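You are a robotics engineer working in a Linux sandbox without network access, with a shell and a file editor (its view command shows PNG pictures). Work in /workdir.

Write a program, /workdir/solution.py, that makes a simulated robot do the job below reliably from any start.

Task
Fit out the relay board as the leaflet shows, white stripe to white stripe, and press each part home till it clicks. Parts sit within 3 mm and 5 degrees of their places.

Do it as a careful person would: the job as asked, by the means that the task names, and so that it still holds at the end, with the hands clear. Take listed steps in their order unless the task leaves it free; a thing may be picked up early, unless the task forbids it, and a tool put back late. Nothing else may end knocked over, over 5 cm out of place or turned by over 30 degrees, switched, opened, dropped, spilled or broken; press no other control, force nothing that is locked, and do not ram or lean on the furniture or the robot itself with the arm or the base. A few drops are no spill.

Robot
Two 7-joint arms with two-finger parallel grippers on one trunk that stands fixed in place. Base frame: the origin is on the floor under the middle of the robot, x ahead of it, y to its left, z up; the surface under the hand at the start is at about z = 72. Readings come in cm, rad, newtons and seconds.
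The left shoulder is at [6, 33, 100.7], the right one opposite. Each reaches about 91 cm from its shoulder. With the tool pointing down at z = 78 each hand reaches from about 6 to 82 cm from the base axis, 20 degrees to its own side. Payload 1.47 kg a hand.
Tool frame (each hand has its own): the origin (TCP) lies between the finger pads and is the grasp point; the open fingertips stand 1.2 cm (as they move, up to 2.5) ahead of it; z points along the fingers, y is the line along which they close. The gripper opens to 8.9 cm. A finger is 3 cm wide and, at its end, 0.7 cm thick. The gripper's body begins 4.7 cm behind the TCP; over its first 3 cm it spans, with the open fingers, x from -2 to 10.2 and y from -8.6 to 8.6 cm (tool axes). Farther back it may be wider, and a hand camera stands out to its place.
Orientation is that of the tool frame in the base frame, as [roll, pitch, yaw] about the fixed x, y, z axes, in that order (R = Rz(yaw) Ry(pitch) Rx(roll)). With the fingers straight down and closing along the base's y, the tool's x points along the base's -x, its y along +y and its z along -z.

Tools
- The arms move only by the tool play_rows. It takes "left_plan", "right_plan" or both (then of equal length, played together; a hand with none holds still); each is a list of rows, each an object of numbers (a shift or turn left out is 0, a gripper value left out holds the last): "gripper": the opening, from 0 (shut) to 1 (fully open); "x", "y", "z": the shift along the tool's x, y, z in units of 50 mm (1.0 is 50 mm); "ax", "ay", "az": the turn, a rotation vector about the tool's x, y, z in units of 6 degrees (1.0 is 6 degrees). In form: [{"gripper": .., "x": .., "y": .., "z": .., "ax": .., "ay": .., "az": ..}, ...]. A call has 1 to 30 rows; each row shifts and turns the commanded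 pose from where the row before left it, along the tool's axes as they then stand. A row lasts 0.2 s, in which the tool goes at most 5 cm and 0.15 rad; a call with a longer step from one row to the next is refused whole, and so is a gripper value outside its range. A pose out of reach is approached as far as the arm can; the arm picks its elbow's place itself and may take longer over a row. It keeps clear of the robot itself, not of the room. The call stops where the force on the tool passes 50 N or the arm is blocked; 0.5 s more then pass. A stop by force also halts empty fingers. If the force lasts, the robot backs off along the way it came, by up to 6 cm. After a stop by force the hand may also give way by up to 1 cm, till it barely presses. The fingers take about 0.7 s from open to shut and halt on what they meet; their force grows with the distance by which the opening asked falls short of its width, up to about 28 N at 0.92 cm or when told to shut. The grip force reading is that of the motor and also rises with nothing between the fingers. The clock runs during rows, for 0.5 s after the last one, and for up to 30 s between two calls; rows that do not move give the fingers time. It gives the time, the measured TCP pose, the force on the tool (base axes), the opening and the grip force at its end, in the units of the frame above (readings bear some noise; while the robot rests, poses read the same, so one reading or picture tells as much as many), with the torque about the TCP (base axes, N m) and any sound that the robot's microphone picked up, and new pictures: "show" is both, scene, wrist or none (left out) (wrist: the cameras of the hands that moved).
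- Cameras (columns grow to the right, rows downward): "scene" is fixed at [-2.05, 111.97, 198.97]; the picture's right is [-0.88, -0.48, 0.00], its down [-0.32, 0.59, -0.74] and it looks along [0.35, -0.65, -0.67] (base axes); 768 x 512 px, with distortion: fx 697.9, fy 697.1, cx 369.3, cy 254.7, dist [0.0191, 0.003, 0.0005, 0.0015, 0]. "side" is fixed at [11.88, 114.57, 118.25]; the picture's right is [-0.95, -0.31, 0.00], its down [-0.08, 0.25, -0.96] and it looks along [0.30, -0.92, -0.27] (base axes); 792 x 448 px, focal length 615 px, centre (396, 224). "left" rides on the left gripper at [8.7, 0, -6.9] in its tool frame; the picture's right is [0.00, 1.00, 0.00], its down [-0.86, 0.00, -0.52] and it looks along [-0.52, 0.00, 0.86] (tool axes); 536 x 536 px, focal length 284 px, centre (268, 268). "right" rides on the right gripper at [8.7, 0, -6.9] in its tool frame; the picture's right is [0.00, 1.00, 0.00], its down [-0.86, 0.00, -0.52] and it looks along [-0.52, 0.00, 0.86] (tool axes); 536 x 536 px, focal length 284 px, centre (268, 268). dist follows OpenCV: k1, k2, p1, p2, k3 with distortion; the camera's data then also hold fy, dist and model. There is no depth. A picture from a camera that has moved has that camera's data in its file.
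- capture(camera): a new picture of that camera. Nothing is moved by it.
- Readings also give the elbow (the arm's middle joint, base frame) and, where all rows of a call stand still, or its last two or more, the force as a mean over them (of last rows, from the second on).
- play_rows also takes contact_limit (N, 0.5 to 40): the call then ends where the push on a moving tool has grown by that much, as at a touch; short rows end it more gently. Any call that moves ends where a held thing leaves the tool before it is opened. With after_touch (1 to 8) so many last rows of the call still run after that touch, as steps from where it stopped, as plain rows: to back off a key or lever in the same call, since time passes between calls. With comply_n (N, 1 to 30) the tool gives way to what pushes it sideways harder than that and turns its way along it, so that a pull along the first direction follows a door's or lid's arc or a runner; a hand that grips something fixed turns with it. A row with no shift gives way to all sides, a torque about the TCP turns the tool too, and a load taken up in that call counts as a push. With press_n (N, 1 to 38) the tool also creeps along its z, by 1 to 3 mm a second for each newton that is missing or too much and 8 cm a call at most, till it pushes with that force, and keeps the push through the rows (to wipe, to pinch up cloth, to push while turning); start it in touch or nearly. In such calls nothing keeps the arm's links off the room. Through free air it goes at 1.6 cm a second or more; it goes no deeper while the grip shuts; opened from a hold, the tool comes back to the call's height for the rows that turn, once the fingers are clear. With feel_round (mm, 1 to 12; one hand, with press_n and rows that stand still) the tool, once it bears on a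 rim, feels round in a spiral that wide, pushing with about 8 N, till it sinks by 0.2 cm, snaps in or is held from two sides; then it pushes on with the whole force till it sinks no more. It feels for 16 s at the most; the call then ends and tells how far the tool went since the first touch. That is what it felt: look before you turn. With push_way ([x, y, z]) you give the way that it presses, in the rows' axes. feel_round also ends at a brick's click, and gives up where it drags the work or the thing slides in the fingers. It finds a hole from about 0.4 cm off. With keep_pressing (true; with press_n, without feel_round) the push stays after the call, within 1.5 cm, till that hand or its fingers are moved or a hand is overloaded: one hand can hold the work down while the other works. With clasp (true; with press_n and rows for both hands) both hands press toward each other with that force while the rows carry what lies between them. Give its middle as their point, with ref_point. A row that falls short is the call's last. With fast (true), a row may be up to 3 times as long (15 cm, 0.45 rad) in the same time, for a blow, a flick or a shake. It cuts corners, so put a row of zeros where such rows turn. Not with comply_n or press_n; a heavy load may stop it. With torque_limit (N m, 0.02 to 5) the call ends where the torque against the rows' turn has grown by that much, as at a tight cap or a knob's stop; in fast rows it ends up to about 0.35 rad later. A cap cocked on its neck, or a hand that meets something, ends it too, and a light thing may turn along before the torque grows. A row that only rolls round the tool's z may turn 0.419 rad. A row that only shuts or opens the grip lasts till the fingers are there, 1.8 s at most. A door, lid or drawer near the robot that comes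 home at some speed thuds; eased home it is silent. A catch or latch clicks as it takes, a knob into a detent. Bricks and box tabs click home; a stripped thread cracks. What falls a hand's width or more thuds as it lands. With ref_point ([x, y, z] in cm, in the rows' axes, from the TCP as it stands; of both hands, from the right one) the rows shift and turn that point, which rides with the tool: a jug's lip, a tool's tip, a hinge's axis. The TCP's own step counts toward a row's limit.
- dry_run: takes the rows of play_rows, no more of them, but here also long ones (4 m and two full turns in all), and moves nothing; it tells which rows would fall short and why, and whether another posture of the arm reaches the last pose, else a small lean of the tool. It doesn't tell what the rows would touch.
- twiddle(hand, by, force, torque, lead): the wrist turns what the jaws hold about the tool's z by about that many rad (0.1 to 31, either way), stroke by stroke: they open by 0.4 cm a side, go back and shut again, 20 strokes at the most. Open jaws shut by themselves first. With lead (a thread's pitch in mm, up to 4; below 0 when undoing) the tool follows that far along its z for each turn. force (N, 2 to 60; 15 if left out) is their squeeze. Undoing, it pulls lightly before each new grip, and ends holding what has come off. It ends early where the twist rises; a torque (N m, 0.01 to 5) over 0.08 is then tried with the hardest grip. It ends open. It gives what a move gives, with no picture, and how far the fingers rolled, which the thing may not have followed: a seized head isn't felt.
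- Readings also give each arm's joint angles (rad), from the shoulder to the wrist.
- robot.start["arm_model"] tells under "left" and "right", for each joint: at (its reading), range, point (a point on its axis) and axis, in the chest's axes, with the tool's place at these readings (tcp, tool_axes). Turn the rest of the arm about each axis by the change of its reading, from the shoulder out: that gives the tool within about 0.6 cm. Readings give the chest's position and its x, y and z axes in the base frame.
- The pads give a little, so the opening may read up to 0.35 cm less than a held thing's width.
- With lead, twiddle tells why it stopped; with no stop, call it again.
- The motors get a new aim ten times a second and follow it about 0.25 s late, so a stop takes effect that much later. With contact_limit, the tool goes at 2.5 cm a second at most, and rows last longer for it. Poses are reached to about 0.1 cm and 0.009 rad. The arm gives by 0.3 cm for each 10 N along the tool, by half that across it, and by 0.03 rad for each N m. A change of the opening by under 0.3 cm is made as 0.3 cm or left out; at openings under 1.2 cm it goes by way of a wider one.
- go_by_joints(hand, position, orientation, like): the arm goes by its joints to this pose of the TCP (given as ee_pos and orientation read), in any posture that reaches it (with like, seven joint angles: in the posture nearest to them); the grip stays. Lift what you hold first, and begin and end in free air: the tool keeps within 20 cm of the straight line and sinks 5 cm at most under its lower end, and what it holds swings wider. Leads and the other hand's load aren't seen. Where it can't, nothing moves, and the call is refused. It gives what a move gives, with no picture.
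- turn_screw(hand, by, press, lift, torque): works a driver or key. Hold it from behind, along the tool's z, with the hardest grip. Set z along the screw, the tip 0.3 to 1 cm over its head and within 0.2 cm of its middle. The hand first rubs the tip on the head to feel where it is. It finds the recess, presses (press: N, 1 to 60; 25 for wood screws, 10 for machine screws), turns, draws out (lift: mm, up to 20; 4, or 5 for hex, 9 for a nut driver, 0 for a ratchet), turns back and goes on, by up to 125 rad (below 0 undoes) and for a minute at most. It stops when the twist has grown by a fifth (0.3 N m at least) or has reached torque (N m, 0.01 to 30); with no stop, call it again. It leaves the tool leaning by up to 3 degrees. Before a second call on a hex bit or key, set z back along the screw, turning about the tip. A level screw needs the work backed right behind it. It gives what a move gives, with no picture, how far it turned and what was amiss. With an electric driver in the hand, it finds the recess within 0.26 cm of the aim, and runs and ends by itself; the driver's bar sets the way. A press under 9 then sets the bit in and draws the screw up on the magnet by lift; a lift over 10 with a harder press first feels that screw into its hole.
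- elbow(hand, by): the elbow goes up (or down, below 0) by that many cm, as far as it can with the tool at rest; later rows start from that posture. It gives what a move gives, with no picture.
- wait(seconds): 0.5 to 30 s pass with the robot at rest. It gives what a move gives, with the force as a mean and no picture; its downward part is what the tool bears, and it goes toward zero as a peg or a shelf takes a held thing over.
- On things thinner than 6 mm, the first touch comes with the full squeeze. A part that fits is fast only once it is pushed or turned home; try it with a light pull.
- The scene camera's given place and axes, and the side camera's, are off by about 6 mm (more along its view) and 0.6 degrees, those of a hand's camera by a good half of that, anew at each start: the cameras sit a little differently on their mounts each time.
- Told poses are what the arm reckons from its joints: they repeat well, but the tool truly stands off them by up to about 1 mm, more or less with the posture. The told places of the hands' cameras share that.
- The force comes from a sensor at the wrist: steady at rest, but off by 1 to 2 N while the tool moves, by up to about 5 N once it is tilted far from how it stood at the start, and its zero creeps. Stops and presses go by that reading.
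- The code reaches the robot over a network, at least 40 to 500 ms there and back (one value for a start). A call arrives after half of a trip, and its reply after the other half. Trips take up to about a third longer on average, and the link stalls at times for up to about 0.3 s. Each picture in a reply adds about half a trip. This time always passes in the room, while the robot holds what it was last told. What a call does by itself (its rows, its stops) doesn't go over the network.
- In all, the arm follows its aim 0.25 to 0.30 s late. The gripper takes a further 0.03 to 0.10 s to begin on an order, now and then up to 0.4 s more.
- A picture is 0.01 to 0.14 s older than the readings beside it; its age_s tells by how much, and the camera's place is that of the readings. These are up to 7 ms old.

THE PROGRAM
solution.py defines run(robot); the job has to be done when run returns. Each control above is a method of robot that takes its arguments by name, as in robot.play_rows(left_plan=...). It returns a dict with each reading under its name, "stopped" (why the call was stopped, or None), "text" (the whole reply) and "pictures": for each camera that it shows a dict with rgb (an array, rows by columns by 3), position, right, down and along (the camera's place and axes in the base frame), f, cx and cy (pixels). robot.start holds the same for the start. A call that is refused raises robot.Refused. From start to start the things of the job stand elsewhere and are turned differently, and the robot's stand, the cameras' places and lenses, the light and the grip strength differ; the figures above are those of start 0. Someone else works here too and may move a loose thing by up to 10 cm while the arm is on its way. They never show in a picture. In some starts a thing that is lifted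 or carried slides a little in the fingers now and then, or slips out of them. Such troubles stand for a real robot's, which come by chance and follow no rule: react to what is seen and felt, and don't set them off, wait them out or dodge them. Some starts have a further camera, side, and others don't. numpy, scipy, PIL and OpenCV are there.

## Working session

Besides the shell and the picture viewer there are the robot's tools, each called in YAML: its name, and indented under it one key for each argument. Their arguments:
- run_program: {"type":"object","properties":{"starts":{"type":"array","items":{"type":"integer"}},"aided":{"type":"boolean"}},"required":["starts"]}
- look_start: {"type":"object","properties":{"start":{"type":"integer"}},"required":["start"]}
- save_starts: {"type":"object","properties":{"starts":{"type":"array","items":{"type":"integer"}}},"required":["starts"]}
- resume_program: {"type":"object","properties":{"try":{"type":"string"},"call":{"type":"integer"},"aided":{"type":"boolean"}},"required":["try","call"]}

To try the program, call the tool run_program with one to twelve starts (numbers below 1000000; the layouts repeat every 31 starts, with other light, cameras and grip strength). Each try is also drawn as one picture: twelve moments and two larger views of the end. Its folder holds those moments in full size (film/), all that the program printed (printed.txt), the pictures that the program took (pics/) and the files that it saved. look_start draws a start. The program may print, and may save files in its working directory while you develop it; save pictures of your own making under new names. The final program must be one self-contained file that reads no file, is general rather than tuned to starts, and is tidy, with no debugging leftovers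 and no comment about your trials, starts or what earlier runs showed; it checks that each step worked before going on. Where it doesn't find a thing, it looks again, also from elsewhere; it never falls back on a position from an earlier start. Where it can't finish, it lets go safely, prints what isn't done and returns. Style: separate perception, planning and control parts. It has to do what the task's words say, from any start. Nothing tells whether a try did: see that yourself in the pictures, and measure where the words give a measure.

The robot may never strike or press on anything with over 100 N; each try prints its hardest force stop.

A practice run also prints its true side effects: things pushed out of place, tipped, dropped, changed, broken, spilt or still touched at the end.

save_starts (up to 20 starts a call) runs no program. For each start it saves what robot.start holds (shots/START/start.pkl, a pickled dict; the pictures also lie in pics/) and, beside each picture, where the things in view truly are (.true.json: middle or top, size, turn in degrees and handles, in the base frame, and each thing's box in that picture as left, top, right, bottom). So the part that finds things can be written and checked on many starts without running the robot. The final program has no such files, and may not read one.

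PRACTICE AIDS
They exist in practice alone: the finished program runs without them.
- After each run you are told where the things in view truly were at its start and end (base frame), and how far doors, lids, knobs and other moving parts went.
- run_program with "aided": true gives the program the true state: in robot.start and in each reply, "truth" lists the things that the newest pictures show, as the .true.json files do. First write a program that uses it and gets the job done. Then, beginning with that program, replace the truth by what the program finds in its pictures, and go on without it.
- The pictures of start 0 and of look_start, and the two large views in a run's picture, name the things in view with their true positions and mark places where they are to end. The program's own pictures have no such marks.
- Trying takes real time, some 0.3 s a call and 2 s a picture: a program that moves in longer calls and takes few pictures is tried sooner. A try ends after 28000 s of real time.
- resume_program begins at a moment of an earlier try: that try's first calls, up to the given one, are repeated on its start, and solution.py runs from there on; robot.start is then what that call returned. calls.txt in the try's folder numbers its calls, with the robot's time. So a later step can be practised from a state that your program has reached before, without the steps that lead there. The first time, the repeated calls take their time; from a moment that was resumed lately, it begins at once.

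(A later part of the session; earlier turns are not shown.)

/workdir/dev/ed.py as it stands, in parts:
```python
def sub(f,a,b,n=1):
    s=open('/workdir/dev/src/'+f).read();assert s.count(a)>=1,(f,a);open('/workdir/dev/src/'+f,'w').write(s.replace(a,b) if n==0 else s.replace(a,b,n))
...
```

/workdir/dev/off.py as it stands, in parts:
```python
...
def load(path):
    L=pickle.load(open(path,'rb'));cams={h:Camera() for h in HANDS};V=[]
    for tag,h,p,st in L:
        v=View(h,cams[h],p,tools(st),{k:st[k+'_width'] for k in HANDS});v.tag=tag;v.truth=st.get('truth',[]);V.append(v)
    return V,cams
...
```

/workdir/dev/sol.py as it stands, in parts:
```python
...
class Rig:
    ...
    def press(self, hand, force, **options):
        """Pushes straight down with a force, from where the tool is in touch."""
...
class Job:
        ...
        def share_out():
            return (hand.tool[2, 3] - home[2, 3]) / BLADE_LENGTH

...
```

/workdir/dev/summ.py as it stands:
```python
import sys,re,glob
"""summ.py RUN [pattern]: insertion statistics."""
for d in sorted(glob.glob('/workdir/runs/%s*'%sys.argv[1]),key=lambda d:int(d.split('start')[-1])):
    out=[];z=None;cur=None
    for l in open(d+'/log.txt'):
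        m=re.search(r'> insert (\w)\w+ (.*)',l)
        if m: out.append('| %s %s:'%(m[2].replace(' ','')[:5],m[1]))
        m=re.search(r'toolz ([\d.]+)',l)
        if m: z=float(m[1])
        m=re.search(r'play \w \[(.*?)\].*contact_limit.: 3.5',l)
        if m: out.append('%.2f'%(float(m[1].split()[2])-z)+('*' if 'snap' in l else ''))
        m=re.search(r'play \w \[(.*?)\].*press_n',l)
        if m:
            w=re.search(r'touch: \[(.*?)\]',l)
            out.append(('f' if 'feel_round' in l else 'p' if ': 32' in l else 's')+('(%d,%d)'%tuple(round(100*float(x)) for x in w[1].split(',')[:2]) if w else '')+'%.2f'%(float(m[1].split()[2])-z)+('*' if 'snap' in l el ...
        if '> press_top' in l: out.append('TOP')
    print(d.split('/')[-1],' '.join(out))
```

```bash
cd /workdir/dev; ls; ls src; grep -n "push_in" -r src; sed -n 1,400p src/j_job.py
```

```text
__pycache__
a.png
b.png
base.py
board0.pkl
build.py
cal.pkl
chaos.py
col.pkl
col2.pkl
col3.pkl
e1.py
e10.py
e11.py
e12.py
e13.py
e14.py
e15.py
e16.py
e17.py
e18.py
e19.py
e2.py
e20.py
e21.py
e22.py
e23.py
e3.py
e4.py
e5.py
e6.py
e7.py
e8.py
e9.py
ed.py
exp.py
exp2.py
f1.pkl
f2.pkl
g1.txt
g2.txt
grab.py
hook.py
inst.pkl
kin.py
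kin0.py
lay.py
ld.py
leaf.py
lg.sh
loads
maps
meas.py
measboard.py
measfing.py
measpart.py
measslot.py
off.py
ortho.py
pics.py
prof.py
r1.py
r2.py
replay.py
room.pkl
rooms
sb.sh
scene0.png
scene1.png
scene2.png
sheet.py
sol.py
src
src_021
src_026
src_028
src_029
src_034
src_e11
summ.py
surv.py
surveys
t1.py
t10.py
t10b.py
t11.py
t12.py
t13.py
t14.py
t15.py
t16.py
t17.py
t18.py
t19.py
t2.py
t20.py
t21.py
t22.py
t23.py
t24.py
t25.py
t26.py
t27.py
t28.py
t29.py
t3.py
t30.py
t31.py
t32.py
t33.py
t34.py
t35.py
t36.py
t37.py
t38.py
t39.py
t3b.py
t4.py
t40.py
t41.py
t42.py
t43.py
t44.py
t45.py
t46.py
t47.py
t48.py
t49.py
t5.py
t50.py
t51.py
t52.py
t53.py
t54.py
t55.py
t56.py
t6.py
t7.py
t8.py
t9.py
v.py
w0.png
w1.png
a_geometry.py
b_models.py
c_vision.py
d_room.py
e_parts.py
f_scene.py
g_arm.py
h_plan.py
i_control.py
j_job.py
src/j_job.py:289:    def push_in(self, hand, home):
src/j_job.py:321:            if self.push_in(hand, tool):
# ======================================================================================
# Control: the job
# ======================================================================================

ATTEMPTS = 12
HOVER = BLADE_LENGTH + 0.7
# Looks of the left hand, mirrored for the right: the place from the board's middle, the camera's
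# side and its distance.
BOARD_LOOKS = [((0, 3, 0), 180, 26), ((0, 3, 0), 90, 22), ((-3, 4, 0), 15, 21),
               ((-2, 4, 0), -90, 24)]
TABLE_LOOKS = [((-22, 22, -2), -150, 36), ((0, 30, -2), -140, 36), ((2, 22, -2), 140, 34),
               ((-20, 3, -2), 90, 30)]
CLOSE_LOOKS = [((x, y, -2), yaw, 24)
               for x, y in ((-24, 8), (-20, 30), (0, 34), (12, 20), (-2, 18), (4, 5))
               for yaw in (140, -140)]


class Job:
    """The steps of the job; each checks its result and raises Setback if that is amiss."""

    def __init__(self, robot):
        self.rig = Rig(robot)
        self.hands = list(self.rig.hands.values())
        self.room = Room(np.random.default_rng(0))
        self.planner = Planner(self.room, self.rig.hands)
        # Till the wall on the right has been seen, the arm keeps within the room that it has now.
        right = self.rig.hands["right"]
        self.room.wall = (right.arm.balls(right.joints)[:, 1] - BALLS[:, 4]).min() - 0.3
        self.other, self.last_seen, self.searches = self.planner.other, None, 0
        self.start_views = [self.rig.picture(hand, robot.start) for hand in self.hands]

    # ---------------------------------------------------------------- getting about

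    def go(self, hand, goal):
        """Takes a hand to a goal through free air; False if there is no way."""
        for _ in range(6):
            postures = goal and self.planner.route(hand, goal)
            if not postures:
                return False
            tools = [hand.arm.tool(posture) for posture in postures[:-1]] + [goal.tool]
            if all(self.rig.swing(hand, tool, posture) for tool, posture in zip(tools, postures)):
                return True
        return False

    def park(self, hand):
        """Takes a hand out of the way, if there is room for that."""
        rest = self.planner.rests[hand]
        if apart(hand.tool, rest.tool)[0] > 1 and not self.go(hand, rest):
            higher = raised(hand.aim, 6)
            if hand.tool[2, 3] < rest.tool[2, 3] and self.planner.can_slide(hand, higher):
                self.rig.slide(hand, higher, contact_limit=10)
            self.go(hand, self.planner.reach(hand, rest.tool[None]))

    def leave(self, hand):
        """Draws a hand straight back from the work."""
        way_out, hand.way_out = hand.way_out, None
        if way_out is not None:
            self.rig.slide(hand, way_out)

    def check_load(self, hand):
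        if hand.empty:
            raise Setback(f"the {hand.load.part.kind.name} slipped out of the {hand.name} hand")

    # ---------------------------------------------------------------- looking

    def look(self, hand, target, distance, yaw, earlier=()):
        """A list with a view of a place, or an empty one if the hand can't get one."""
        self.park(self.other(hand))
        self.rig.open(hand, FULL_OPEN)
        for goal in first(4, self.planner.looks(hand, target, distance, yaw, earlier)):
            if self.go(hand, goal):
                return [self.rig.picture(hand)]
        return []

    def look_round(self, hand, looks, turned=0):
        side, views = hand.arm.side, []
        for place, yaw, distance in looks:
            target = self.room.board[:3, 3] + np.multiply(place, [1, side, 1])
            views += self.look(hand, target, distance, side * yaw + turned)
        return views

    def seek_board(self):
        left, right = self.hands
        for hand, x, y, yaw in ((left, 60, -3, 170), (left, 56, 12, -150), (right, 58, -18, 160),
                                (right, 55, 0, -150), (left, 50, 25, 150)):
            for view in self.look(hand, np.array([x, y, self.room.table]), 38, yaw):
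                board = find_board(view, self.room.rng)
                if board is not None:
                    return shift(board[:3, 3]) @ turn(Z, np.degrees(untwist(board)[5])), view
        raise Setback("the board is nowhere to be seen")

    def survey(self):
        """Finds the board, sets the cameras right by it and maps the table."""
        room = self.room
        board, overview = self.seek_board()
        room.set_board(board)
        room.map_table(self.start_views + [overview])
        near, far = [overview], []
        for hand in self.hands:
            near += self.look_round(hand, BOARD_LOOKS)
            room.set_board(calibrate(near + far, room.board, room.rng))
            room.map_table([view for view in near if view.hand == hand.name])
            for look in TABLE_LOOKS:
                views = self.look_round(hand, [look])
                room.map_table(views)
                far += views
        room.set_board(calibrate(near + far, room.board, room.rng))
        room.find_fixtures(far + [overview])
        room.map_table([])
        room.find_parts(near + far)

    def search(self, kind, near):
        """Looks for a missing part, first round the place where it last was."""
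        room, views = self.room, []
        if near is not None:
            place = np.array([*near[:2], room.table + 1])
            hand = self.nearer(place)
            for yaw in (180, 90 * hand.arm.side, 0):
                views += self.look(hand, place, 30, yaw, views)
                if len(views) > 1 and self.review(kind, views) and not room.missing(kind):
                    return
            if room.loose(kind):
                return
        for looks in (TABLE_LOOKS + BOARD_LOOKS[:2], CLOSE_LOOKS):
            self.searches += 1
            for hand in self.hands:
                views += self.look_round(hand, looks, 50 * (self.searches % 3 - 1))
                if self.review(kind, views):
                    return
        raise Lost(f"the {kind.name} is nowhere to be seen")

    def review(self, kind, views):
        self.room.check_parts(views, self.room.parts)
        self.room.find_parts(views)
        return self.room.loose(kind)

    def nearer(self, place):
        return min(self.hands, key=lambda hand: np.linalg.norm(place - hand.arm.shoulder))

    def inspect(self, part, hand):
        """Two close views of a part, by which it and its neighbours are refitted."""
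        room, views = self.room, []
        heading = np.degrees(np.arctan2(part.pose[1, 2], part.pose[0, 2]))
        heading += (0, 35, -35)[(room.strikes(part.pose) + part.failures // 2) % 3]
        for turned in (50, -50):
            views += self.look(hand, part.place, 18, heading + turned, views)
        if len(views) < 2:
            hand = self.other(hand)
            for turned in (50, -50):
                views += self.look(hand, part.place, 20, heading + turned, views)
        room.check_parts(views, [part], afresh=part)
        room.check_parts(views, room.around(part.place, 9, part))
        if part not in room.parts:
            room.find_parts(views)
            raise Setback(f"the {part.kind.name} isn't where it was")
        return views

    def sight_load(self, hand, views):
        """Measures anew how a part sits in a hand."""
        self.check_load(hand)
        (part, grasp), expected = hand.load, hand.load_pose
        finder = self.room.finder(part.kind, expected[:3, 3], views, part)
        pose = finder.pinched(expected, hand.tool)
        if pose is None:
            raise Setback(f"the {part.kind.name} can't be made out in the hand")
        hand.take(part, grasp, pose)

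    # ---------------------------------------------------------------- handling

    def pick(self, part, insertions):
        """Picks a part up; returns the plan by which it did."""
        guess = next(self.planner.picks(part, insertions), None)
        views = self.inspect(part, guess.hand if guess else self.nearer(part.place))
        for plan in first(6, self.planner.picks(part, insertions)):
            self.park(self.other(plan.hand))
            self.rig.open(plan.hand, plan.grasp.opening)
            if self.go(plan.hand, plan.goal):
                break
        else:
            raise Blocked(f"there is no way to take the {part.kind.name}", part, part.place)
        hand, grasp, known = plan.hand, plan.grasp, self.room.known(part)
        view = self.rig.picture(hand)
        fit = fit_part(part.kind, part.pose, [view], known, (4, 2.5, 1.5), [0.1] * 3 + [0.02] * 3)
        if fit.support < 0.35 or apart(fit.pose, part.pose)[0] > 0.4:
            self.room.parts.remove(part)
            raise Setback(f"the {part.kind.name} has moved")
        part.pose = fit_part(part.kind, fit.pose, [view] + views, known, (2, 1.5)).pose
        tool = part.pose @ grasp.pose
        tool = raised(tool, max(0, 0.13 - clearance(tool[None], hand_boxes(grasp.width),
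                                                    [self.room.slab(0)])[0]))
        hand.way_out = back_off(tool, APPROACH)
        if self.rig.slide(hand, back_off(tool, APPROACH - 1.5), tool, step=1.0, contact_limit=6):
            if apart(hand.tool, tool)[0] > 0.3:
                raise Setback(f"the fingers met something on their way to the {part.kind.name}")
            self.rig.slide(hand, back_off(hand.tool, 0.15))
        self.rig.grip(hand, 0)
        squarely = plan.purpose != "shift"
        if hand.empty or squarely and not hand.grips(grasp):
            self.rig.grip(hand, max(grasp.opening, hand.width + 0.6))
            raise Setback(f"the fingers missed the {part.kind.name}")
        hand.take(part, grasp, settled(part.kind, part.pose, hand.tool) if squarely else part.pose)
        if self.rig.slide(hand, raised(tool, 1.5), step=0.5, contact_limit=12) and not hand.empty:
            self.release(hand, "loose")
            raise Setback(f"the {part.kind.name} is caught on something")
        hand.way_out = raised(tool, LIFT)
        self.leave(hand)
        self.check_load(hand)
        return plan

    def set_down(self, hand):
        """Lays the held part on a free spot of the table, or else on what is right below."""
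        self.park(self.other(hand))
        part = hand.load.part
        for goal in first(6, self.planner.set_downs(hand, part, hand.load.grasp)):
            if self.go(hand, goal):
                break
        self.check_load(hand)
        hand.way_out = hand.aim
        height = carry(hand.load_pose, part.kind.corners)[:, 2].min() - self.room.table
        self.rig.slide(hand, raised(hand.aim, -height - 0.2), step=0.6, contact_limit=4)
        self.release(hand, "loose")
        self.leave(hand)

    def release(self, hand, state):
        part = hand.load.part
        part.pose, part.state, hand.load = hand.load_pose, state, None
        self.rig.grip(hand, hand.width + 2 * RELEASE)

    def present(self, giver, insertions):
        """Brings both hands to a hand-over; returns its plan."""
        taker, (part, grasp) = self.other(giver), giver.load
        for plan in first(8, self.planner.passes(giver, part.kind, grasp, insertions)):
            if apart(giver.tool, plan.giving.tool)[0] > 0.2:
                self.park(taker)
                if not self.go(giver, plan.giving):
                    continue
            self.check_load(giver)
            self.rig.open(taker, FULL_OPEN)
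            if self.go(taker, plan.taking):
                return plan
        raise Setback(f"there is no way to pass the {part.kind.name} on")

    def pass_on(self, giver, insertions):
        """Passes the held part to the other hand, which takes it by its top."""
        taker, part = self.other(giver), giver.load.part
        for _ in range(3):
            plan = self.present(giver, insertions)
            self.sight_load(giver, [self.rig.picture(taker), self.rig.picture(giver)])
            grasp, _ = taking_grasp(part.kind, giver.load.grasp, plan.insertion)
            if grasp and apart(giver.load_pose @ grasp.pose, taker.tool)[1] < 22:
                break
        else:
            raise Setback(f"the {part.kind.name} sits badly for passing on")
        pose = giver.load_pose
        tool = pose @ grasp.pose
        taker.way_out = back_off(tool, APPROACH)
        self.rig.grip(taker, grasp.opening)
        if self.rig.slide(taker, back_off(tool, APPROACH - 1.5), tool, step=1.0, contact_limit=6):
            raise Setback(f"the fingers met something on their way to the {part.kind.name}")
        self.rig.grip(taker, 0)
        if not taker.grips(grasp):
            self.rig.grip(taker, max(grasp.opening, taker.width + 0.6))
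            raise Setback(f"the fingers missed the {part.kind.name}")
        taker.take(part, grasp, settled(part.kind, pose, taker.tool))
        taker.way_out, giver.way_out = None, back_off(giver.aim, APPROACH)
        self.release(giver, "held")
        self.leave(giver)
        self.check_load(taker)
        return taker

    def line_up(self, hand, socket):
        """Hovers over the socket and returns the part's seat as this hand's camera sees it."""
        kind = hand.load.part.kind
        seat = self.room.seat(kind, socket)
        hover = raised(seat @ hand.load.grasp.pose, HOVER)
        if self.rig.slide(hand, hover, step=1.5, contact_limit=6):
            self.check_load(hand)
            raise Setback(f"something is in the way above {socket}")
        view = self.rig.picture(hand)
        self.sight_load(hand, [view])
        cover = self.room.known()[len(BOARD):] + placed(hand.load_pose, kind.boxes)
        fit = fit_board(view, self.room.board, (5, 3, 2, 1.5), cover)
        if fit.support < 0.4:
            return seat
        middle = np.r_[SOCKETS[socket], 0]
        mouth, seen = carry(self.room.board, middle), carry(fit.pose, middle)
        return shift(view.at_depth(seen, mouth) - mouth) @ seat

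    def push_in(self, hand, home):
        """Presses on from the first touch towards a tool pose; False if the blades stay out."""
        def share_out():
            return (hand.tool[2, 3] - home[2, 3]) / BLADE_LENGTH

        # Feeling round with the blades already in their slots would tilt the part.
        if not self.rig.clicked and share_out() < 0.8:
            self.rig.press(hand, 24)
        if not self.rig.clicked and share_out() > 0.5:
            self.rig.press(hand, 24, feel_round=3.5)
        if not self.rig.clicked and share_out() < 0.65:
            self.rig.press(hand, 32, comply_n=2)
        return self.rig.clicked or share_out() < 0.65

    def insert(self, hand, socket):
        """Sets the held part's blades into the socket and presses it home."""
        part, grasp = hand.load
        self.park(self.other(hand))
        tools = raised(self.room.seat(part.kind, socket) @ grasp.pose, WAY_IN)
        if not self.go(hand, self.planner.reach(hand, tools)):
            raise Setback(f"there is no way to {socket}")
        self.check_load(hand)
        hand.way_out, self.rig.clicked = tools[0], False
        for _ in range(4):
            seat = self.line_up(hand, socket)
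            tool = seat @ hand.load.grasp.pose
            gap = clearance(tool[None], hand_boxes(hand.width + 2 * RELEASE), self.room.obstacles())
            if apart(tool, tools[2])[1] > 20 or gap < 0.1:
                raise Setback(f"the {part.kind.name} sits badly in the hand")
            self.rig.slide(hand, raised(tool, HOVER - 0.2))
            self.rig.slide(hand, raised(tool, -0.3), step=0.2, contact_limit=3.5)
            self.check_load(hand)
            if self.push_in(hand, tool):
                break
            self.rig.slide(hand, raised(hand.tool, 0.8))
        else:
            raise Setback(f"the {part.kind.name} doesn't go into {socket}")
        hand.way_out = raised(hand.tool, APPROACH)
        self.release(hand, "loose")
        self.leave(hand)
        if not self.rig.clicked:
            raise Setback(f"the {part.kind.name} didn't click into {socket}")
        if not self.room.looks_home(part, socket, [self.rig.picture(hand)]):
            raise Setback(f"the {part.kind.name} doesn't look home in {socket}")
        self.room.note_seated(part, socket)

    def press_top(self, part, socket, insertion):
        """Presses a part that stands in its socket home with the shut fingertips."""
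        hand, kind, part.pressed = insertion.hand, part.kind, True
        tool = self.room.seat(kind, socket) @ shift(0, 0, kind.top) @ turn(Z, insertion.roll) @ DOWN
        tools = raised(tool, fingertip(0) + np.array([APPROACH, 2, 0]))
        self.park(self.other(hand))
        self.rig.open(hand, 0)
        if not self.go(hand, self.planner.reach(hand, tools)):
            raise Setback(f"there is no way to {socket}")
        hand.way_out, self.rig.clicked = tools[0], False
        self.rig.slide(hand, tools[1], raised(tools[2], -0.4), step=0.3, contact_limit=4)
        for force in (22, 32):
            if not self.rig.clicked:
                self.rig.press(hand, force, comply_n=2)
        proud = hand.tool[2, 3] - tools[2, 2, 3]
        self.leave(hand)
        if not self.rig.clicked and abs(proud) > 0.2:
            raise Setback(f"the {kind.name} doesn't go home in {socket}")
        self.room.note_seated(part, socket)

    # ---------------------------------------------------------------- the whole

    def recover(self):
        """Gets both hands clear and empty."""
        for hand in self.hands:
            hand.refusals.clear()
            self.last_seen = hand.tool[:3, 3] if hand.load else self.last_seen
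            self.leave(hand)
        for hand in self.hands:
            if hand.load and hand.empty:
                self.room.parts.remove(hand.load.part)
                hand.load = None
            if hand.load:
                self.set_down(hand)

    def make_room(self, part, place):
        """Shifts the loose part that lies nearest to a place, other than the given one."""
        others = self.room.around(place, 8, part)
        if others:
            other = min(others, key=lambda each: np.linalg.norm(each.place - place) + each.failures)
            other.failures += 1
            self.set_down(self.pick(other, []).hand)

    def attempt(self, kind, socket):
        """One go at getting a part into a socket; False if it has only been laid elsewhere."""
        room = self.room
        if not room.loose(kind) or room.missing(kind) and self.last_seen is not None:
            self.search(kind, self.last_seen)
        part = min(room.loose(kind),
                   key=lambda each: (not room.stands_in(each, socket), each.failures))
        self.last_seen, part.failures = part.place, part.failures + 1
        insertions, seat = self.planner.insertions(part, socket), room.seat(kind, socket)
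        above = raised(seat, np.array([1.2, 3]))
        if not insertions or clearance(above, kind.hull, room.obstacles(part)).min() < 0.3:
            raise Blocked(f"something lies in the way at {socket}", part, seat[:3, 3])
        if room.stands_in(part, socket) and not part.pressed:
            self.inspect(part, insertions[0].hand)
            if room.stands_in(part, socket):
                self.press_top(part, socket, insertions[0])
                return True
        plan = self.pick(part, insertions)
        if plan.purpose == "shift":
            part.failures -= 1
            self.set_down(plan.hand)
            return False
        hand = plan.hand if plan.purpose == "insert" else self.pass_on(plan.hand, insertions)
```

```bash
cd /workdir/dev; sed -n 400,520p src/j_job.py; grep -n "rocks\|\.round\b" -r src; sed -n 1,140p src/b_models.py
```

```text
        hand = plan.hand if plan.purpose == "insert" else self.pass_on(plan.hand, insertions)
        self.insert(hand, socket)
        return True

    def fit(self, kind, socket):
        """Gets a part of this kind into a socket, in several attempts if need be."""
        self.last_seen, blocked = None, None
        for _ in range(ATTEMPTS):
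            try:
                self.recover()
                if blocked:
                    self.make_room(blocked.part, blocked.place)
                blocked = None
                if self.attempt(kind, socket):
                    return
            except Exception as trouble:
                print(f"{socket}: {trouble}")
                blocked = trouble if isinstance(trouble, Blocked) else None
                if isinstance(trouble, Lost):
                    return

    def check_board(self):
        """Looks the board over; a part that doesn't look home counts as loose again."""
        room = self.room
        self.recover()
        views = [view for hand in self.hands for view in self.look_round(hand, BOARD_LOOKS[::2])]
        for socket, part in list(room.seated.items()):
            chosen = best_views(views, part.place, room.known(part), 3)
            if chosen and not room.looks_home(part, socket, chosen):
                print(f"{socket}: the {part.kind.name} doesn't look home")
                room.seated.pop(socket).state = "loose"

    def fit_rest(self):
        """Fits, in the leaflet's order, the parts that aren't yet home."""
        for name, socket in LEAFLET_ORDER:
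            if socket not in self.room.seated:
                self.fit(KINDS[name], socket)

    def finish(self):
        """Lays down what the hands still hold and takes them out of the way."""
        self.recover()
        for hand in self.hands:
            self.park(hand)


def persist(step):
    """Runs a step till it goes through, three times at most; False if it never does."""
    for _ in range(3):
        try:
            step()
            return True
        except Exception as trouble:
            print(trouble)
    return False


def run(robot):
    job = Job(robot)
    if persist(job.survey):
        for step in (job.fit_rest, job.check_board, job.fit_rest):
            persist(step)
    persist(job.finish)
    for name, socket in LEAFLET_ORDER:
        if socket not in job.room.seated:
            print(f"Not done: {name} into {socket}")
    if len(job.room.seated) == len(LEAFLET_ORDER):
        print("All parts are pressed home.")
src/h_plan.py:45:    return 2 * (kind.half[0] if kind.round else kind.corners[:, np.abs(closing[:2]).argmax()].max())
src/h_plan.py:77:    rolls = range(0, 360, 10) if kind.round else near_square
src/h_plan.py:86:        square = roll if kind.round else 90 * np.round(roll / 90)
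src/h_plan.py:87:        deep = 0.35 if kind.round else grip_width(kind, turn(Z, square)[:3, 0]) / 2
src/h_plan.py:94:        depths = np.arange(-1.0, (1.0 if kind.round else deep) + 0.1, 0.1)
src/h_plan.py:98:            if area > min(0.6 * full, 0.9) * (1.5 if kind.round else 1):
src/h_plan.py:100:                cost += abs(roll - square) / 6 + kind.round * max(0, 0.9 - depth)
src/h_plan.py:280:        rolls = range(-105, 106, 15) if kind.round else (0, 90, 180, 270)
src/h_plan.py:287:            cost += abs(roll) / 60 if kind.round else (grasp.width > grip_width(kind, X)) * 0.5
src/h_plan.py:365:            key = hand and (hand.name, *np.round(poses[i, :3, :3], 2).ravel())
src/h_plan.py:384:        up = facing[2, :3] * ([1, 1, abs(facing[2, 2]) > 0.8] if kind.round else 1)
src/h_plan.py:385:        if not kind.round or up[2]:
src/h_plan.py:389:        on_round_side = kind.round and not up[2]
src/e_parts.py:124:    return turn(Z, roll if kind.round else 90 * np.round(roll / 90))
src/e_parts.py:144:    leeway = [0.3, 0.3, 0.3, 0.03 if kind.rocks else 0.004, 0.03, 0.05 if kind.round else 0.003]
src/e_parts.py:236:        sector = np.round(np.arctan2(axes[:, 1], axes[:, 0]) * 4 / np.pi) % 8
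src/e_parts.py:249:        tries = 1 if self.kind.round else len(flips)
src/e_parts.py:297:        if kind.round:
src/b_models.py:102:        self.rolls, self.round, self.rocks = np.array(rolls), len(rolls) > 4, "rim" in details
src/b_models.py:109:        if self.round:
src/b_models.py:120:        self.surface = points[outer][np.unique(np.round(points[outer] * 6), True, axis=0)[1]]
src/b_models.py:195:        core = placed(np.eye(4), self.hull, -0.1 if self.round else -0.015)
src/b_models.py:198:        if not self.round or distance < 1.5 * radius:
src/f_scene.py:58:        return distance < 1.0 and (abs(part.pose[2, 2]) > 0.95 if part.kind.round else angle < 15)
# ======================================================================================
# What the things look like
# ======================================================================================

HANDS = ("left", "right")
OTHER = {"left": "right", "right": "left"}
TABLE_GUESS = 72.0
WORK_AREA = ((20, 95), (-75, 55))
PARTS_RANGE = 50.0
FULL_OPEN = 8.88
PAD_HALF = 1.5

# The board's frame lies level with the socket tops; x points to the sockets' white stripes.
SOCKET_HEIGHT = 2.65
SOCKET_HALF = 1.654
PCB_LEVEL = -1.55
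SOCKETS = {"MAIN": (3.3, 8.1), "COIL 1": (3.3, 2.7), "COIL 2": (3.3, -2.7), "COIL 3": (3.3, -8.1),
           "24 V IN": (-3.3, 6.8), "FUSE": (-3.3, 0.0), "4700 uF": (-3.3, -6.8)}
LEAFLET_ORDER = [("red relay", "MAIN"), ("blue relay", "COIL 1"), ("blue relay", "COIL 2"),
                 ("blue relay", "COIL 3"), ("terminal block", "24 V IN"), ("fuse", "FUSE"),
                 ("capacitor", "4700 uF")]
PCB_X, PCB_Y = (-7.25, 7.75), (-11.5, 11.5)
BOARD = [span((-7.7, 8.3), (-13.5, 13.5), (-SOCKET_HEIGHT, -2.25), "grey"),
         span(PCB_X, PCB_Y, (PCB_LEVEL - 0.16, PCB_LEVEL), "pcb")]
BOARD += [span((x - SOCKET_HALF, x + SOCKET_HALF), (y - SOCKET_HALF, y + SOCKET_HALF),
               (PCB_LEVEL, 0), "socket") for x, y in SOCKETS.values()]
GREY_SPOTS = np.array([(x - 1.2, y - 1, 0) for x, y in SOCKETS.values()])

# The holders' and the leaflet's frames lie on the table, the leaflet's at the middle of its foot.
HOLDER = span((-6.25, 6.25), (-5.5, 5.5), (0, 1.6), "holder")
LEAFLET_SLOPE = turn(Y, 27)
LEAFLET, = placed(LEAFLET_SLOPE, [span((0, 14), (-21, 21), (0, 30), "clutter")])
CLUTTER_HEIGHT = 7.0
WALL_MARGIN = 0.5


def board_outline():
    """Rows of (point, direction, sign); the sign is 1 where the left side is the brighter."""
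    rows = [(rectangle(PCB_X, PCB_Y, PCB_LEVEL, 1.2), 0)]
    for name, (x, y) in SOCKETS.items():
        across = (y - SOCKET_HALF, y + SOCKET_HALF)
        rows.append((rectangle((x - SOCKET_HALF, x + SOCKET_HALF), across, 0, 0.6), 0))
        if name != "FUSE":
            rows.append((rectangle((x + 1.26, x + 1.632), (y - 1.318, y + 1.318), 0.01, 0.45), 1))
    return np.concatenate([np.c_[edge, np.full(len(edge), sign)] for edge, sign in rows])


BOARD_OUTLINE = board_outline()


def fingertip(width):
    """How far the fingertips stand ahead of the TCP at this opening."""
    return np.sqrt(5.5 ** 2 - (width / 2 - 0.8935) ** 2) - 3.004


def finger_boxes(width):
    tip, inner, boxes = fingertip(width), width / 2, []
    for half, y, z in ((PAD_HALF, (inner, inner + 0.7), (tip - 3.7, tip)),
                       (0.9, (inner + 0.7, inner + 1.4), (tip - 3.7, tip - 0.75)),
                       (1.5, (inner + 0.4, inner + 2.2), (tip - 5.0, tip - 3.7)),
                       (1.7, (inner + 0.2, inner + 3.6), (tip - 6.4, tip - 5.0)),
                       (1.9, (inner * 0.7, max(6.4, inner + 4.1)), (-9.0, tip - 6.4))):
        boxes += [span((-half, half), np.multiply(side, y), z, "hand") for side in (1, -1)]
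    return boxes


HAND_BODY = [span((-2.0, 2.0), (-5.2, 5.2), (-7.0, -4.7), "hand"),
             span((-3.75, 3.75), (-5.2, 5.2), (-15.0, -7.0), "hand"),
             span((-6.0, -3.75), (-1.8, 1.8), (-15.0, -8.3), "hand")]
HAND_CAMERA = span((3.75, 11.2), (-2.4, 2.4), (-11.0, -4.7), "hand")


def hand_boxes(width):
    return finger_boxes(width) + HAND_BODY + [HAND_CAMERA]


def pad_outline():
    """Edges of the open fingers that stand out in the hand's own camera."""
    y, z = FULL_OPEN / 2, fingertip(FULL_OPEN)
    edges = np.r_[segment((-1.1, y + 0.068, z), (1.0, y + 0.068, z)),
                  segment((-1.5, y + 0.028, z - 3.0), (-1.5, y + 0.028, z - 0.4)),
                  segment((1.5, y + 0.62, z - 0.123), (1.5, y + 0.3, z - 0.123), 0.1),
                  segment((1.5, y + 0.763, z - 0.9), (1.5, y + 0.763, z - 0.1))]
    return np.c_[np.r_[edges, edges * [1, -1, 1, 1, -1, 1]], np.zeros(2 * len(edges))]


BLADE_LENGTH = 1.1
BODY, GREY = 0, 1


class Kind:
    """A kind of part. Its frame lies in the body's middle; z points to its top, x to its stripe.

    half is the body's half size. Blades are (x, y, half size in x, half size in y). rolls are the
    turns about z that leave the body as it is, which only the stripe tells apart. covers is how
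    much of the body the pads take at the pin end and at the top. From these follow the hull that
    has to keep clear, and the edges, the coloured skin and the stripe that pictures show.
    """

    def __init__(self, name, paint, half, blades, rolls, covers, **details):
        self.name, self.paint, self.half, self.covers = name, paint, np.array(half), covers
        self.rolls, self.round, self.rocks = np.array(rolls), len(rolls) > 4, "rim" in details
        x, y, self.top = half
        below = (-self.top - BLADE_LENGTH, -self.top)
        self.blades = [span((a - dx, a + dx), (b - dy, b + dy), below, "part")
                       for a, b, dx, dy in blades]
        self.hull = [Box(np.eye(4), self.half, "part")]
        self.edges, self.skin = [], []
        if self.round:
            self.shape_can(**details)
        else:
            self.shape_block(**details)
        for blade in self.blades:
            self.add_box(blade, GREY, 0.25)
        self.edges, self.skin = np.concatenate(self.edges), np.concatenate(self.skin)
        self.boxes = self.hull + self.blades
        self.corners = np.concatenate([carry(b.pose, SIGNS * b.half) for b in self.boxes])
        points = np.concatenate([box_skin(box, 0.3) for box in self.boxes])
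        outer = np.min([box_distance(box, points) for box in self.hull], 0) > -0.02
        self.surface = points[outer][np.unique(np.round(points[outer] * 6), True, axis=0)[1]]

    def add_edges(self, edges, sign=0):
        self.edges.append(np.c_[edges, np.full(len(edges), sign)])

    def add_skin(self, points, normals, area, paint):
        """Rows of (point, normal times area, paint)."""
        self.skin.append(np.c_[points, np.broadcast_to(normals * area, points.shape),
                               np.full(len(points), paint)])

    def add_box(self, box, paint, pitch=0.4, lids=(1, -1)):
        faces = [(axis, side) for axis in (0, 1) for side in (1, -1)] + [(2, side) for side in lids]
        for axis, side in faces:
            area = 4 * np.prod(np.delete(box.half, axis))
            if area > 0.2:
                counts = np.ceil(2 * box.half / pitch)
                axes = [(2 * np.arange(n) + 1) / n - 1 for n in counts]
                axes[axis] = [side]
                grid = np.stack(np.meshgrid(*axes), -1).reshape(-1, 3) * box.half
                normal = side * np.eye(3)[axis]
                self.add_skin(carry(box.pose, grid), normal, area / len(grid), paint)
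```

```bash
cd /workdir/dev; cat src/i_control.py; cat build.py; python summ.py 035; python summ.py 034
```

```text
# ======================================================================================
# Control: the robot's tools
# ======================================================================================

ROW_SHIFT, ROW_TURN, MOST_ROWS = 5.0, np.radians(6), 30
Load = namedtuple("Load", "part grasp")


class Setback(Exception):
    """A step didn't go as planned."""


class Blocked(Setback):
    """The hands can't get at a place that they need to reach for a part."""

    def __init__(self, text, part, place):
        super().__init__(text)
        self.part, self.place = part, place


class Lost(Setback):
    """A search has found nothing."""


class Hand:
    """One arm with its gripper and camera, as last read."""

    def __init__(self, name, start):
        self.name, self.camera = name, Camera()
        self.arm = Arm(1 if name == "left" else -1, start["chest position"])
        self.load, self.way_out, self.refusals = None, None, []
        self.read(start)
        self.aim = self.tool

    def read(self, reply):
        turned = Rotation.from_euler("xyz", reply[self.name + "_orientation"]).as_matrix()
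        self.tool = frame(turned, reply[self.name + "_ee_pos"])
        self.joints = np.array(reply[self.name + "_joint angles"])
        self.width = reply[self.name + "_width"]

    @property
    def boxes(self):
        """What rides on the tool, in its frame."""
        held = placed(inverse(self.load.grasp.pose), self.load.part.kind.boxes) if self.load else []
        return hand_boxes(self.width) + held

    @property
    def load_pose(self):
        return self.tool @ inverse(self.load.grasp.pose)

    def take(self, part, grasp, pose):
        """Notes that the fingers have shut on a part that is now at this pose."""
        grasp = grasp._replace(pose=inverse(pose) @ self.tool)
        self.load, part.state, part.pressed = Load(part, grasp), "held", False

    @property
    def empty(self):
        return self.width < 0.6

    def grips(self, grasp):
        return -0.5 < self.width - grasp.width < 0.35

    def refused(self, start, end):
        return any(np.abs(np.r_[start, end] - way).max() < 0.15 for way in self.refusals)


class Rig:
    """Plays the robot's tools and keeps the hands' readings."""

    def __init__(self, robot):
        self.robot, self.clicked = robot, False
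        self.hands = {name: Hand(name, robot.start) for name in HANDS}

    def note(self, reply):
        for hand in self.hands.values():
            hand.read(reply)
        self.clicked |= bool(re.search("heard.*(snap|click)", reply["text"]))
        return reply["stopped"]

    def picture(self, hand, reply=None):
        """A view of the hand's camera, from a reply or newly taken."""
        picture = (reply or self.robot.capture(camera=hand.name))["pictures"][hand.name]
        tools = {name: each.tool for name, each in self.hands.items()}
        widths = {name: each.width for name, each in self.hands.items()}
        return View(hand.name, hand.camera, picture, tools, widths)

    def play(self, hand, rows, **options):
        try:
            return self.note(self.robot.play_rows(**{hand.name + "_plan": rows}, **options))
        except self.robot.Refused as refusal:
            raise Setback(f"the {hand.name} arm refused a move: {refusal}") from None

    def slide(self, hand, *tools, step=3.5, **options):
        """Moves the tool in straight lines through the poses; returns why it stopped short."""
        poses = [hand.aim]
        for tool in tools:
            start, (distance, angle) = poses[-1], apart(poses[-1], tool)
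            count = min(int(max(distance / step, angle / 7)) + 1, MOST_ROWS // len(tools))
            poses += [between(start, tool, (i + 1) / count) for i in range(count)]
        poses = np.array(poses)
        moves = untwist(inverse(poses[:-1]) @ poses[1:]) / np.repeat([ROW_SHIFT, ROW_TURN], 3)
        rows = [dict(zip(("x", "y", "z", "ax", "ay", "az"), move.tolist())) for move in moves]
        stopped = self.play(hand, rows, **options)
        hand.aim = hand.tool if stopped or apart(hand.tool, tools[-1])[0] > 0.5 else tools[-1]
        return stopped

    def grip(self, hand, opening):
        self.play(hand, [{"gripper": float(np.clip(opening / FULL_OPEN, 0, 1))}])

    def open(self, hand, opening):
        if abs(hand.width - opening) > 0.15:
            self.grip(hand, opening)

    def swing(self, hand, tool, posture):
        """Goes to a pose by the joints; False if the robot refuses."""
        try:
            stopped = self.note(self.robot.go_by_joints(
                hand=hand.name, position=tool[:3, 3].tolist(), like=posture.tolist(),
                orientation=Rotation.from_matrix(tool[:3, :3]).as_euler("xyz").tolist()))
        except self.robot.Refused:
            hand.refusals.append(np.r_[hand.joints, posture])
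            return False
        arrived = apart(hand.tool, tool)[0] < 0.8
        hand.aim = tool if arrived and not stopped else hand.tool
        if hand.load and hand.empty:
            raise Setback(f"the {hand.load.part.kind.name} slipped out of the {hand.name} hand")
        if stopped or not arrived:
            raise Setback(f"the {hand.name} arm didn't get where it was sent: {stopped}")
        return True

    def press(self, hand, force, **options):
        """Pushes straight down with a force, from where the tool is in touch."""
        way = (hand.tool[:3, :3].T @ -Z).tolist()
        stopped = self.play(hand, [{"z": 0.0}] * 10, press_n=force, push_way=way, **options)
        hand.aim = hand.tool
        if not stopped:
            # A push leaves the commanded pose beyond the tool; this brings it back.
            self.swing(hand, hand.tool, hand.joints)
import glob,sys
src=''.join(open(f).read().rstrip('\n')+'\n\n\n' for f in sorted(glob.glob('/workdir/dev/src/*.py'))).rstrip('\n')+'\n'
open('/workdir/dev/sol.py','w').write(src)
if len(sys.argv)>1:
    hook='' if sys.argv[1]=='final' else '\n\n'+open('/workdir/dev/hook.py').read()
    open('/workdir/solution.py','w').write(src+hook)
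035_start15504 | MAIN l: 0.77 s-0.03* | COIL1 r: 0.79 s-0.03* | COIL2 l: 0.85 s0.00* | COIL3 r: 0.88 f(4,0)0.10* | 24VIN r: 0.58 s0.06* | FUSE r: 0.96 f(11,7)0.08* | 4700u l: 0.85 s0.26 p-0.05 TOP s1.60*
035_start15512 | MAIN l: 0.78 s0.05* | COIL1 l: 0.84 s-0.05* | COIL2 r: 0.73 s-0.05* | COIL3 r: 0.86 s0.05* | 24VIN r: 0.24 s0.08* | FUSE l: 0.94 f(6,-2)-0.07* | 4700u r: 0.99 f(6,0)0.12*
035_start15517 | MAIN l: 0.76 s0.00* | COIL1 r: 0.76 s-0.01* | COIL2 l: 0.76 s0.00* | COIL3 r: 0.77 s0.02* | 24VIN l: 0.35 s0.12* | FUSE l: 0.98 f(3,-6)0.08* | 4700u r: 0.92 f(-2,0)0.03*
035_start15518 | MAIN l: 0.72 s-0.05* | COIL1 r: 0.84 s0.04* | COIL2 l: 0.84 s0.04* | COIL3 r: 1.23 f(2,0)0.13* | 24VIN r: 0.25 s0.11* | FUSE r: 1.10 f(-20,-14)-0.03* | 4700u l: 0.95 f(-3,-2)0.03*
034_start15510 | MAIN l: 0.80 f(-3,0)0.03* | COIL1 l: 0.78 f(6,2)-0.03* | COIL2 r: 0.90 f(-1,6)0.12* | COIL3 r: 0.75 f(-21,-11)-0.01* | 24VIN r: 0.13 f(-9,-7)-0.04* | FUSE l: 0.86 f(6,-2)-0.03* | 4700u r: 0.92 f(3,2)0.03*
034_start15511 | MAIN l: 0.69 f(-1,-1)-0.06* | COIL1 l: 0.80 f(2,-9)0.00* | COIL2 l: 0.80 f(0,-2)0.01* | COIL3 r: 0.81 f(0,12)0.10* | 24VIN r: 0.18 f(-8,-12)-0.02* | FUSE r: 0.90 f(5,1)0.07* | 4700u l: 0.90 f(1,1)0.01*
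034_start15513 | MAIN l: 0.83 f(5,1)0.03* | COIL1 l: 0.82 f(-1,-1)0.02* | COIL2 r: 0.86 f(-21,-13)0.03* | COIL3 r: 0.96 f(-4,2)0.03* | 24VIN r: 0.22 f(4,-4)0.20 p-0.15* | FUSE r: 0.92 f(8,1)-0.10* | 4700u r: 0.88 f(4,0)-0.04*
034_start15514 | MAIN l: 0.72 f(0,0)-0.03* | COIL1 l: 0.72 f(5,0)-0.06* | COIL2 r: 0.84 f(4,-1)0.06* | COIL3 r: 0.84 f(-2,4)0.00* | 24VIN l: 0.10 f(-8,2)-0.06* | FUSE r: 1.13 f(12,-2)0.08* | 4700u r: 1.11 f(0,-2)0.06*
034_start15517 | MAIN l: 0.77 f(-24,6)-0.02* | COIL1 r: 0.78 f(-8,-22)0.07* | COIL2 l: 0.82 f(-25,4)0.10* | COIL3 r: 0.71 f(0,-1)-0.06* | 24VIN l: 1.10 f(-9,5)0.09* | FUSE l: 0.92 f(8,-3)0.00* | 4700u r: 0.93 f(4,0)0.05*
034_start15518 | MAIN l: 0.74 f(-26,0)-0.01* | COIL1 l: 0.71 f(-20,5)0.05* | COIL2 l: 0.88 f(4,1)0.06* | COIL3 l: 0.83 f(-32,-1)0.05* | 24VIN r: 0.27 f(-8,-9)0.13* | FUSE r: 1.16 f(1,6)0.28* | 4700u l: 1.02 f(-1,-6)0.02*
034_start15520 | MAIN l: 0.86 f(0,5)0.07* | COIL1 l: 0.78 f(-16,10)0.05* | COIL2 r: 0.75 f(3,1)-0.02* | COIL3 r: 0.73 f(-20,-7)0.01* | 24VIN l: 0.19 f(-8,5)0.05* | FUSE l: 0.88 f(5,-6)-0.02* | 4700u l: 0.93 f(0,-3)0.02*
034_start15521 | MAIN l: 0.90 f(2,1)0.18* | COIL1 r: 0.74 f(5,2)0.00* | COIL2 r: 0.96 f(-1,5)0.15* | COIL3 r: 0.77 f(4,-2)0.00* | 24VIN r: 0.09 f(-11,-10)-0.07* | FUSE l: 1.67 f(13,2)0.71* | 4700u l: | 4700u r: 0.95 f(7,0)0.07*
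```

```bash
cd /workdir/dev; python - <<'E'
from ed import sub
sub('src/j_job.py','''        # Feeling round with the blades already in their slots would tilt the part.
        if not self.rig.clicked and share_out() < 0.8:
            self.rig.press(hand, 24)
''','''        # Feeling round would tilt a plain block whose blades are already in their slots.
        kind = hand.load.part.kind
        if not (kind.round or kind.rocks or self.rig.clicked) and share_out() < 0.8:
            self.rig.press(hand, 24)
''')
E
grep -n "rim" src/b_models.py | head; python build.py dev; awk 'length>100' sol.py; sed -n 286,306p src/j_job.py; cat ed.py
```

```text
102:        self.rolls, self.round, self.rocks = np.array(rolls), len(rolls) > 4, "rim" in details
148:    def shape_block(self, stripe=None, base=0.0, rim=None):
150:        shoulder = top - (rim[2] if rim else 0)
152:                     lids=[1] * (not rim) + [-1] * (not base))
155:        if rim:
156:            self.hull.append(span((-rim[0], rim[0]), (-rim[1], rim[1]), (shoulder, top), "part"))
217:         blades=[(0, 0.8, 0.04, 0.4), (0, -0.8, 0.04, 0.4)], rim=(0.595, 1.48, 0.38)),
        mouth, seen = carry(self.room.board, middle), carry(fit.pose, middle)
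        return shift(view.at_depth(seen, mouth) - mouth) @ seat

    def push_in(self, hand, home):
        """Presses on from the first touch towards a tool pose; False if the blades stay out."""
        def share_out():
            return (hand.tool[2, 3] - home[2, 3]) / BLADE_LENGTH

        # Feeling round with the blades already in their slots would tilt the part.
        if not self.rig.clicked and share_out() < 0.8:
            self.rig.press(hand, 24)
        if not self.rig.clicked and share_out() > 0.5:
            self.rig.press(hand, 24, feel_round=3.5)
        if not self.rig.clicked and share_out() < 0.65:
            self.rig.press(hand, 32, comply_n=2)
        return self.rig.clicked or share_out() < 0.65

    def insert(self, hand, socket):
        """Sets the held part's blades into the socket and presses it home."""
        part, grasp = hand.load
        self.park(self.other(hand))
def sub(f,a,b,n=1):
    s=open('/workdir/dev/src/'+f).read();assert s.count(a)>=1,(f,a);open('/workdir/dev/src/'+f,'w').write(s.replace(a,b) if n==0 else s.replace(a,b,n))
def block(f,a,b,new):
    s=open('/workdir/dev/src/'+f).read();i=s.index(a);j=s.index(b,i+1) if b else len(s);open('/workdir/dev/src/'+f,'w').write(s[:i]+new+s[j:])Traceback (most recent call last):
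  File "<stdin>", line 2, in <module>
  File "/workdir/dev/ed.py", line 2, in sub
    s=open('/workdir/dev/src/'+f).read();assert s.count(a)>=1,(f,a);open('/workdir/dev/src/'+f,'w').write(s.replace(a,b) if n==0 else s.replace(a,b,n))
      ~~~~^^^^^^^^^^^^^^^^^^^^^^^
FileNotFoundError: [Errno 2] No such file or directory: '/workdir/dev/src/src/j_job.py'
```

```bash
cd /workdir/dev; python - <<'E'
from ed import sub
sub('j_job.py','''        # Feeling round with the blades already in their slots would tilt the part.
        if not self.rig.clicked and share_out() < 0.8:
            self.rig.press(hand, 24)
''','''        # Feeling round would tilt a plain block whose blades are already in their slots.
        kind = hand.load.part.kind
        if not (kind.round or kind.rocks or self.rig.clicked) and share_out() < 0.8:
            self.rig.press(hand, 24)
''')
E
python build.py dev; awk 'length>100' sol.py; sed -n 286,306p src/j_job.py; sed -n 205,225p src/b_models.py
```

```text
        mouth, seen = carry(self.room.board, middle), carry(fit.pose, middle)
        return shift(view.at_depth(seen, mouth) - mouth) @ seat

    def push_in(self, hand, home):
        """Presses on from the first touch towards a tool pose; False if the blades stay out."""
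        def share_out():
            return (hand.tool[2, 3] - home[2, 3]) / BLADE_LENGTH

        # Feeling round would tilt a plain block whose blades are already in their slots.
        kind = hand.load.part.kind
        if not (kind.round or kind.rocks or self.rig.clicked) and share_out() < 0.8:
            self.rig.press(hand, 24)
        if not self.rig.clicked and share_out() > 0.5:
            self.rig.press(hand, 24, feel_round=3.5)
        if not self.rig.clicked and share_out() < 0.65:
            self.rig.press(hand, 32, comply_n=2)
        return self.rig.clicked or share_out() < 0.65

    def insert(self, hand, socket):
        """Sets the held part's blades into the socket and presses it home."""
        part, grasp = hand.load

RELAY = dict(half=(1.38, 1.38, 1.34), rolls=(0, 90, 180, 270), covers=(1.2, 1.1), base=0.25,
             stripe=(0.72, 1.2, 1.2),
             blades=[(0.87, 0, 0.04, 0.315), (0, 0.84, 0.315, 0.04), (0, -0.84, 0.315, 0.04),
                     (-0.7, 0, 0.315, 0.04)])
KINDS = {kind.name: kind for kind in (
    Kind("red relay", "red", **RELAY),
    Kind("blue relay", "blue", **RELAY),
    Kind("terminal block", "green", (0.725, 1.293, 1.045), rolls=(0, 180), covers=(0.8, 0.9),
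         blades=[(0.27, 0, 0.04, 0.2), (-0.15, 0.8, 0.2, 0.04), (-0.15, -0.8, 0.2, 0.04)],
         stripe=(0.38, 0.64, 1.17)),
    Kind("fuse", "yellow", (0.4, 1.44, 1.085), rolls=(0, 180), covers=(0.9, 0.9),
         blades=[(0, 0.8, 0.04, 0.4), (0, -0.8, 0.04, 0.4)], rim=(0.595, 1.48, 0.38)),
    Kind("capacitor", "grey", (1.49, 1.49, 1.99), rolls=range(0, 360, 4), covers=(2.0, 1.6),
         blades=[(0, 0.5, 0.25, 0.04), (0, -0.6, 0.04, 0.25)],
         stripe=27, chamfer=0.06, disc=1.175))}
```

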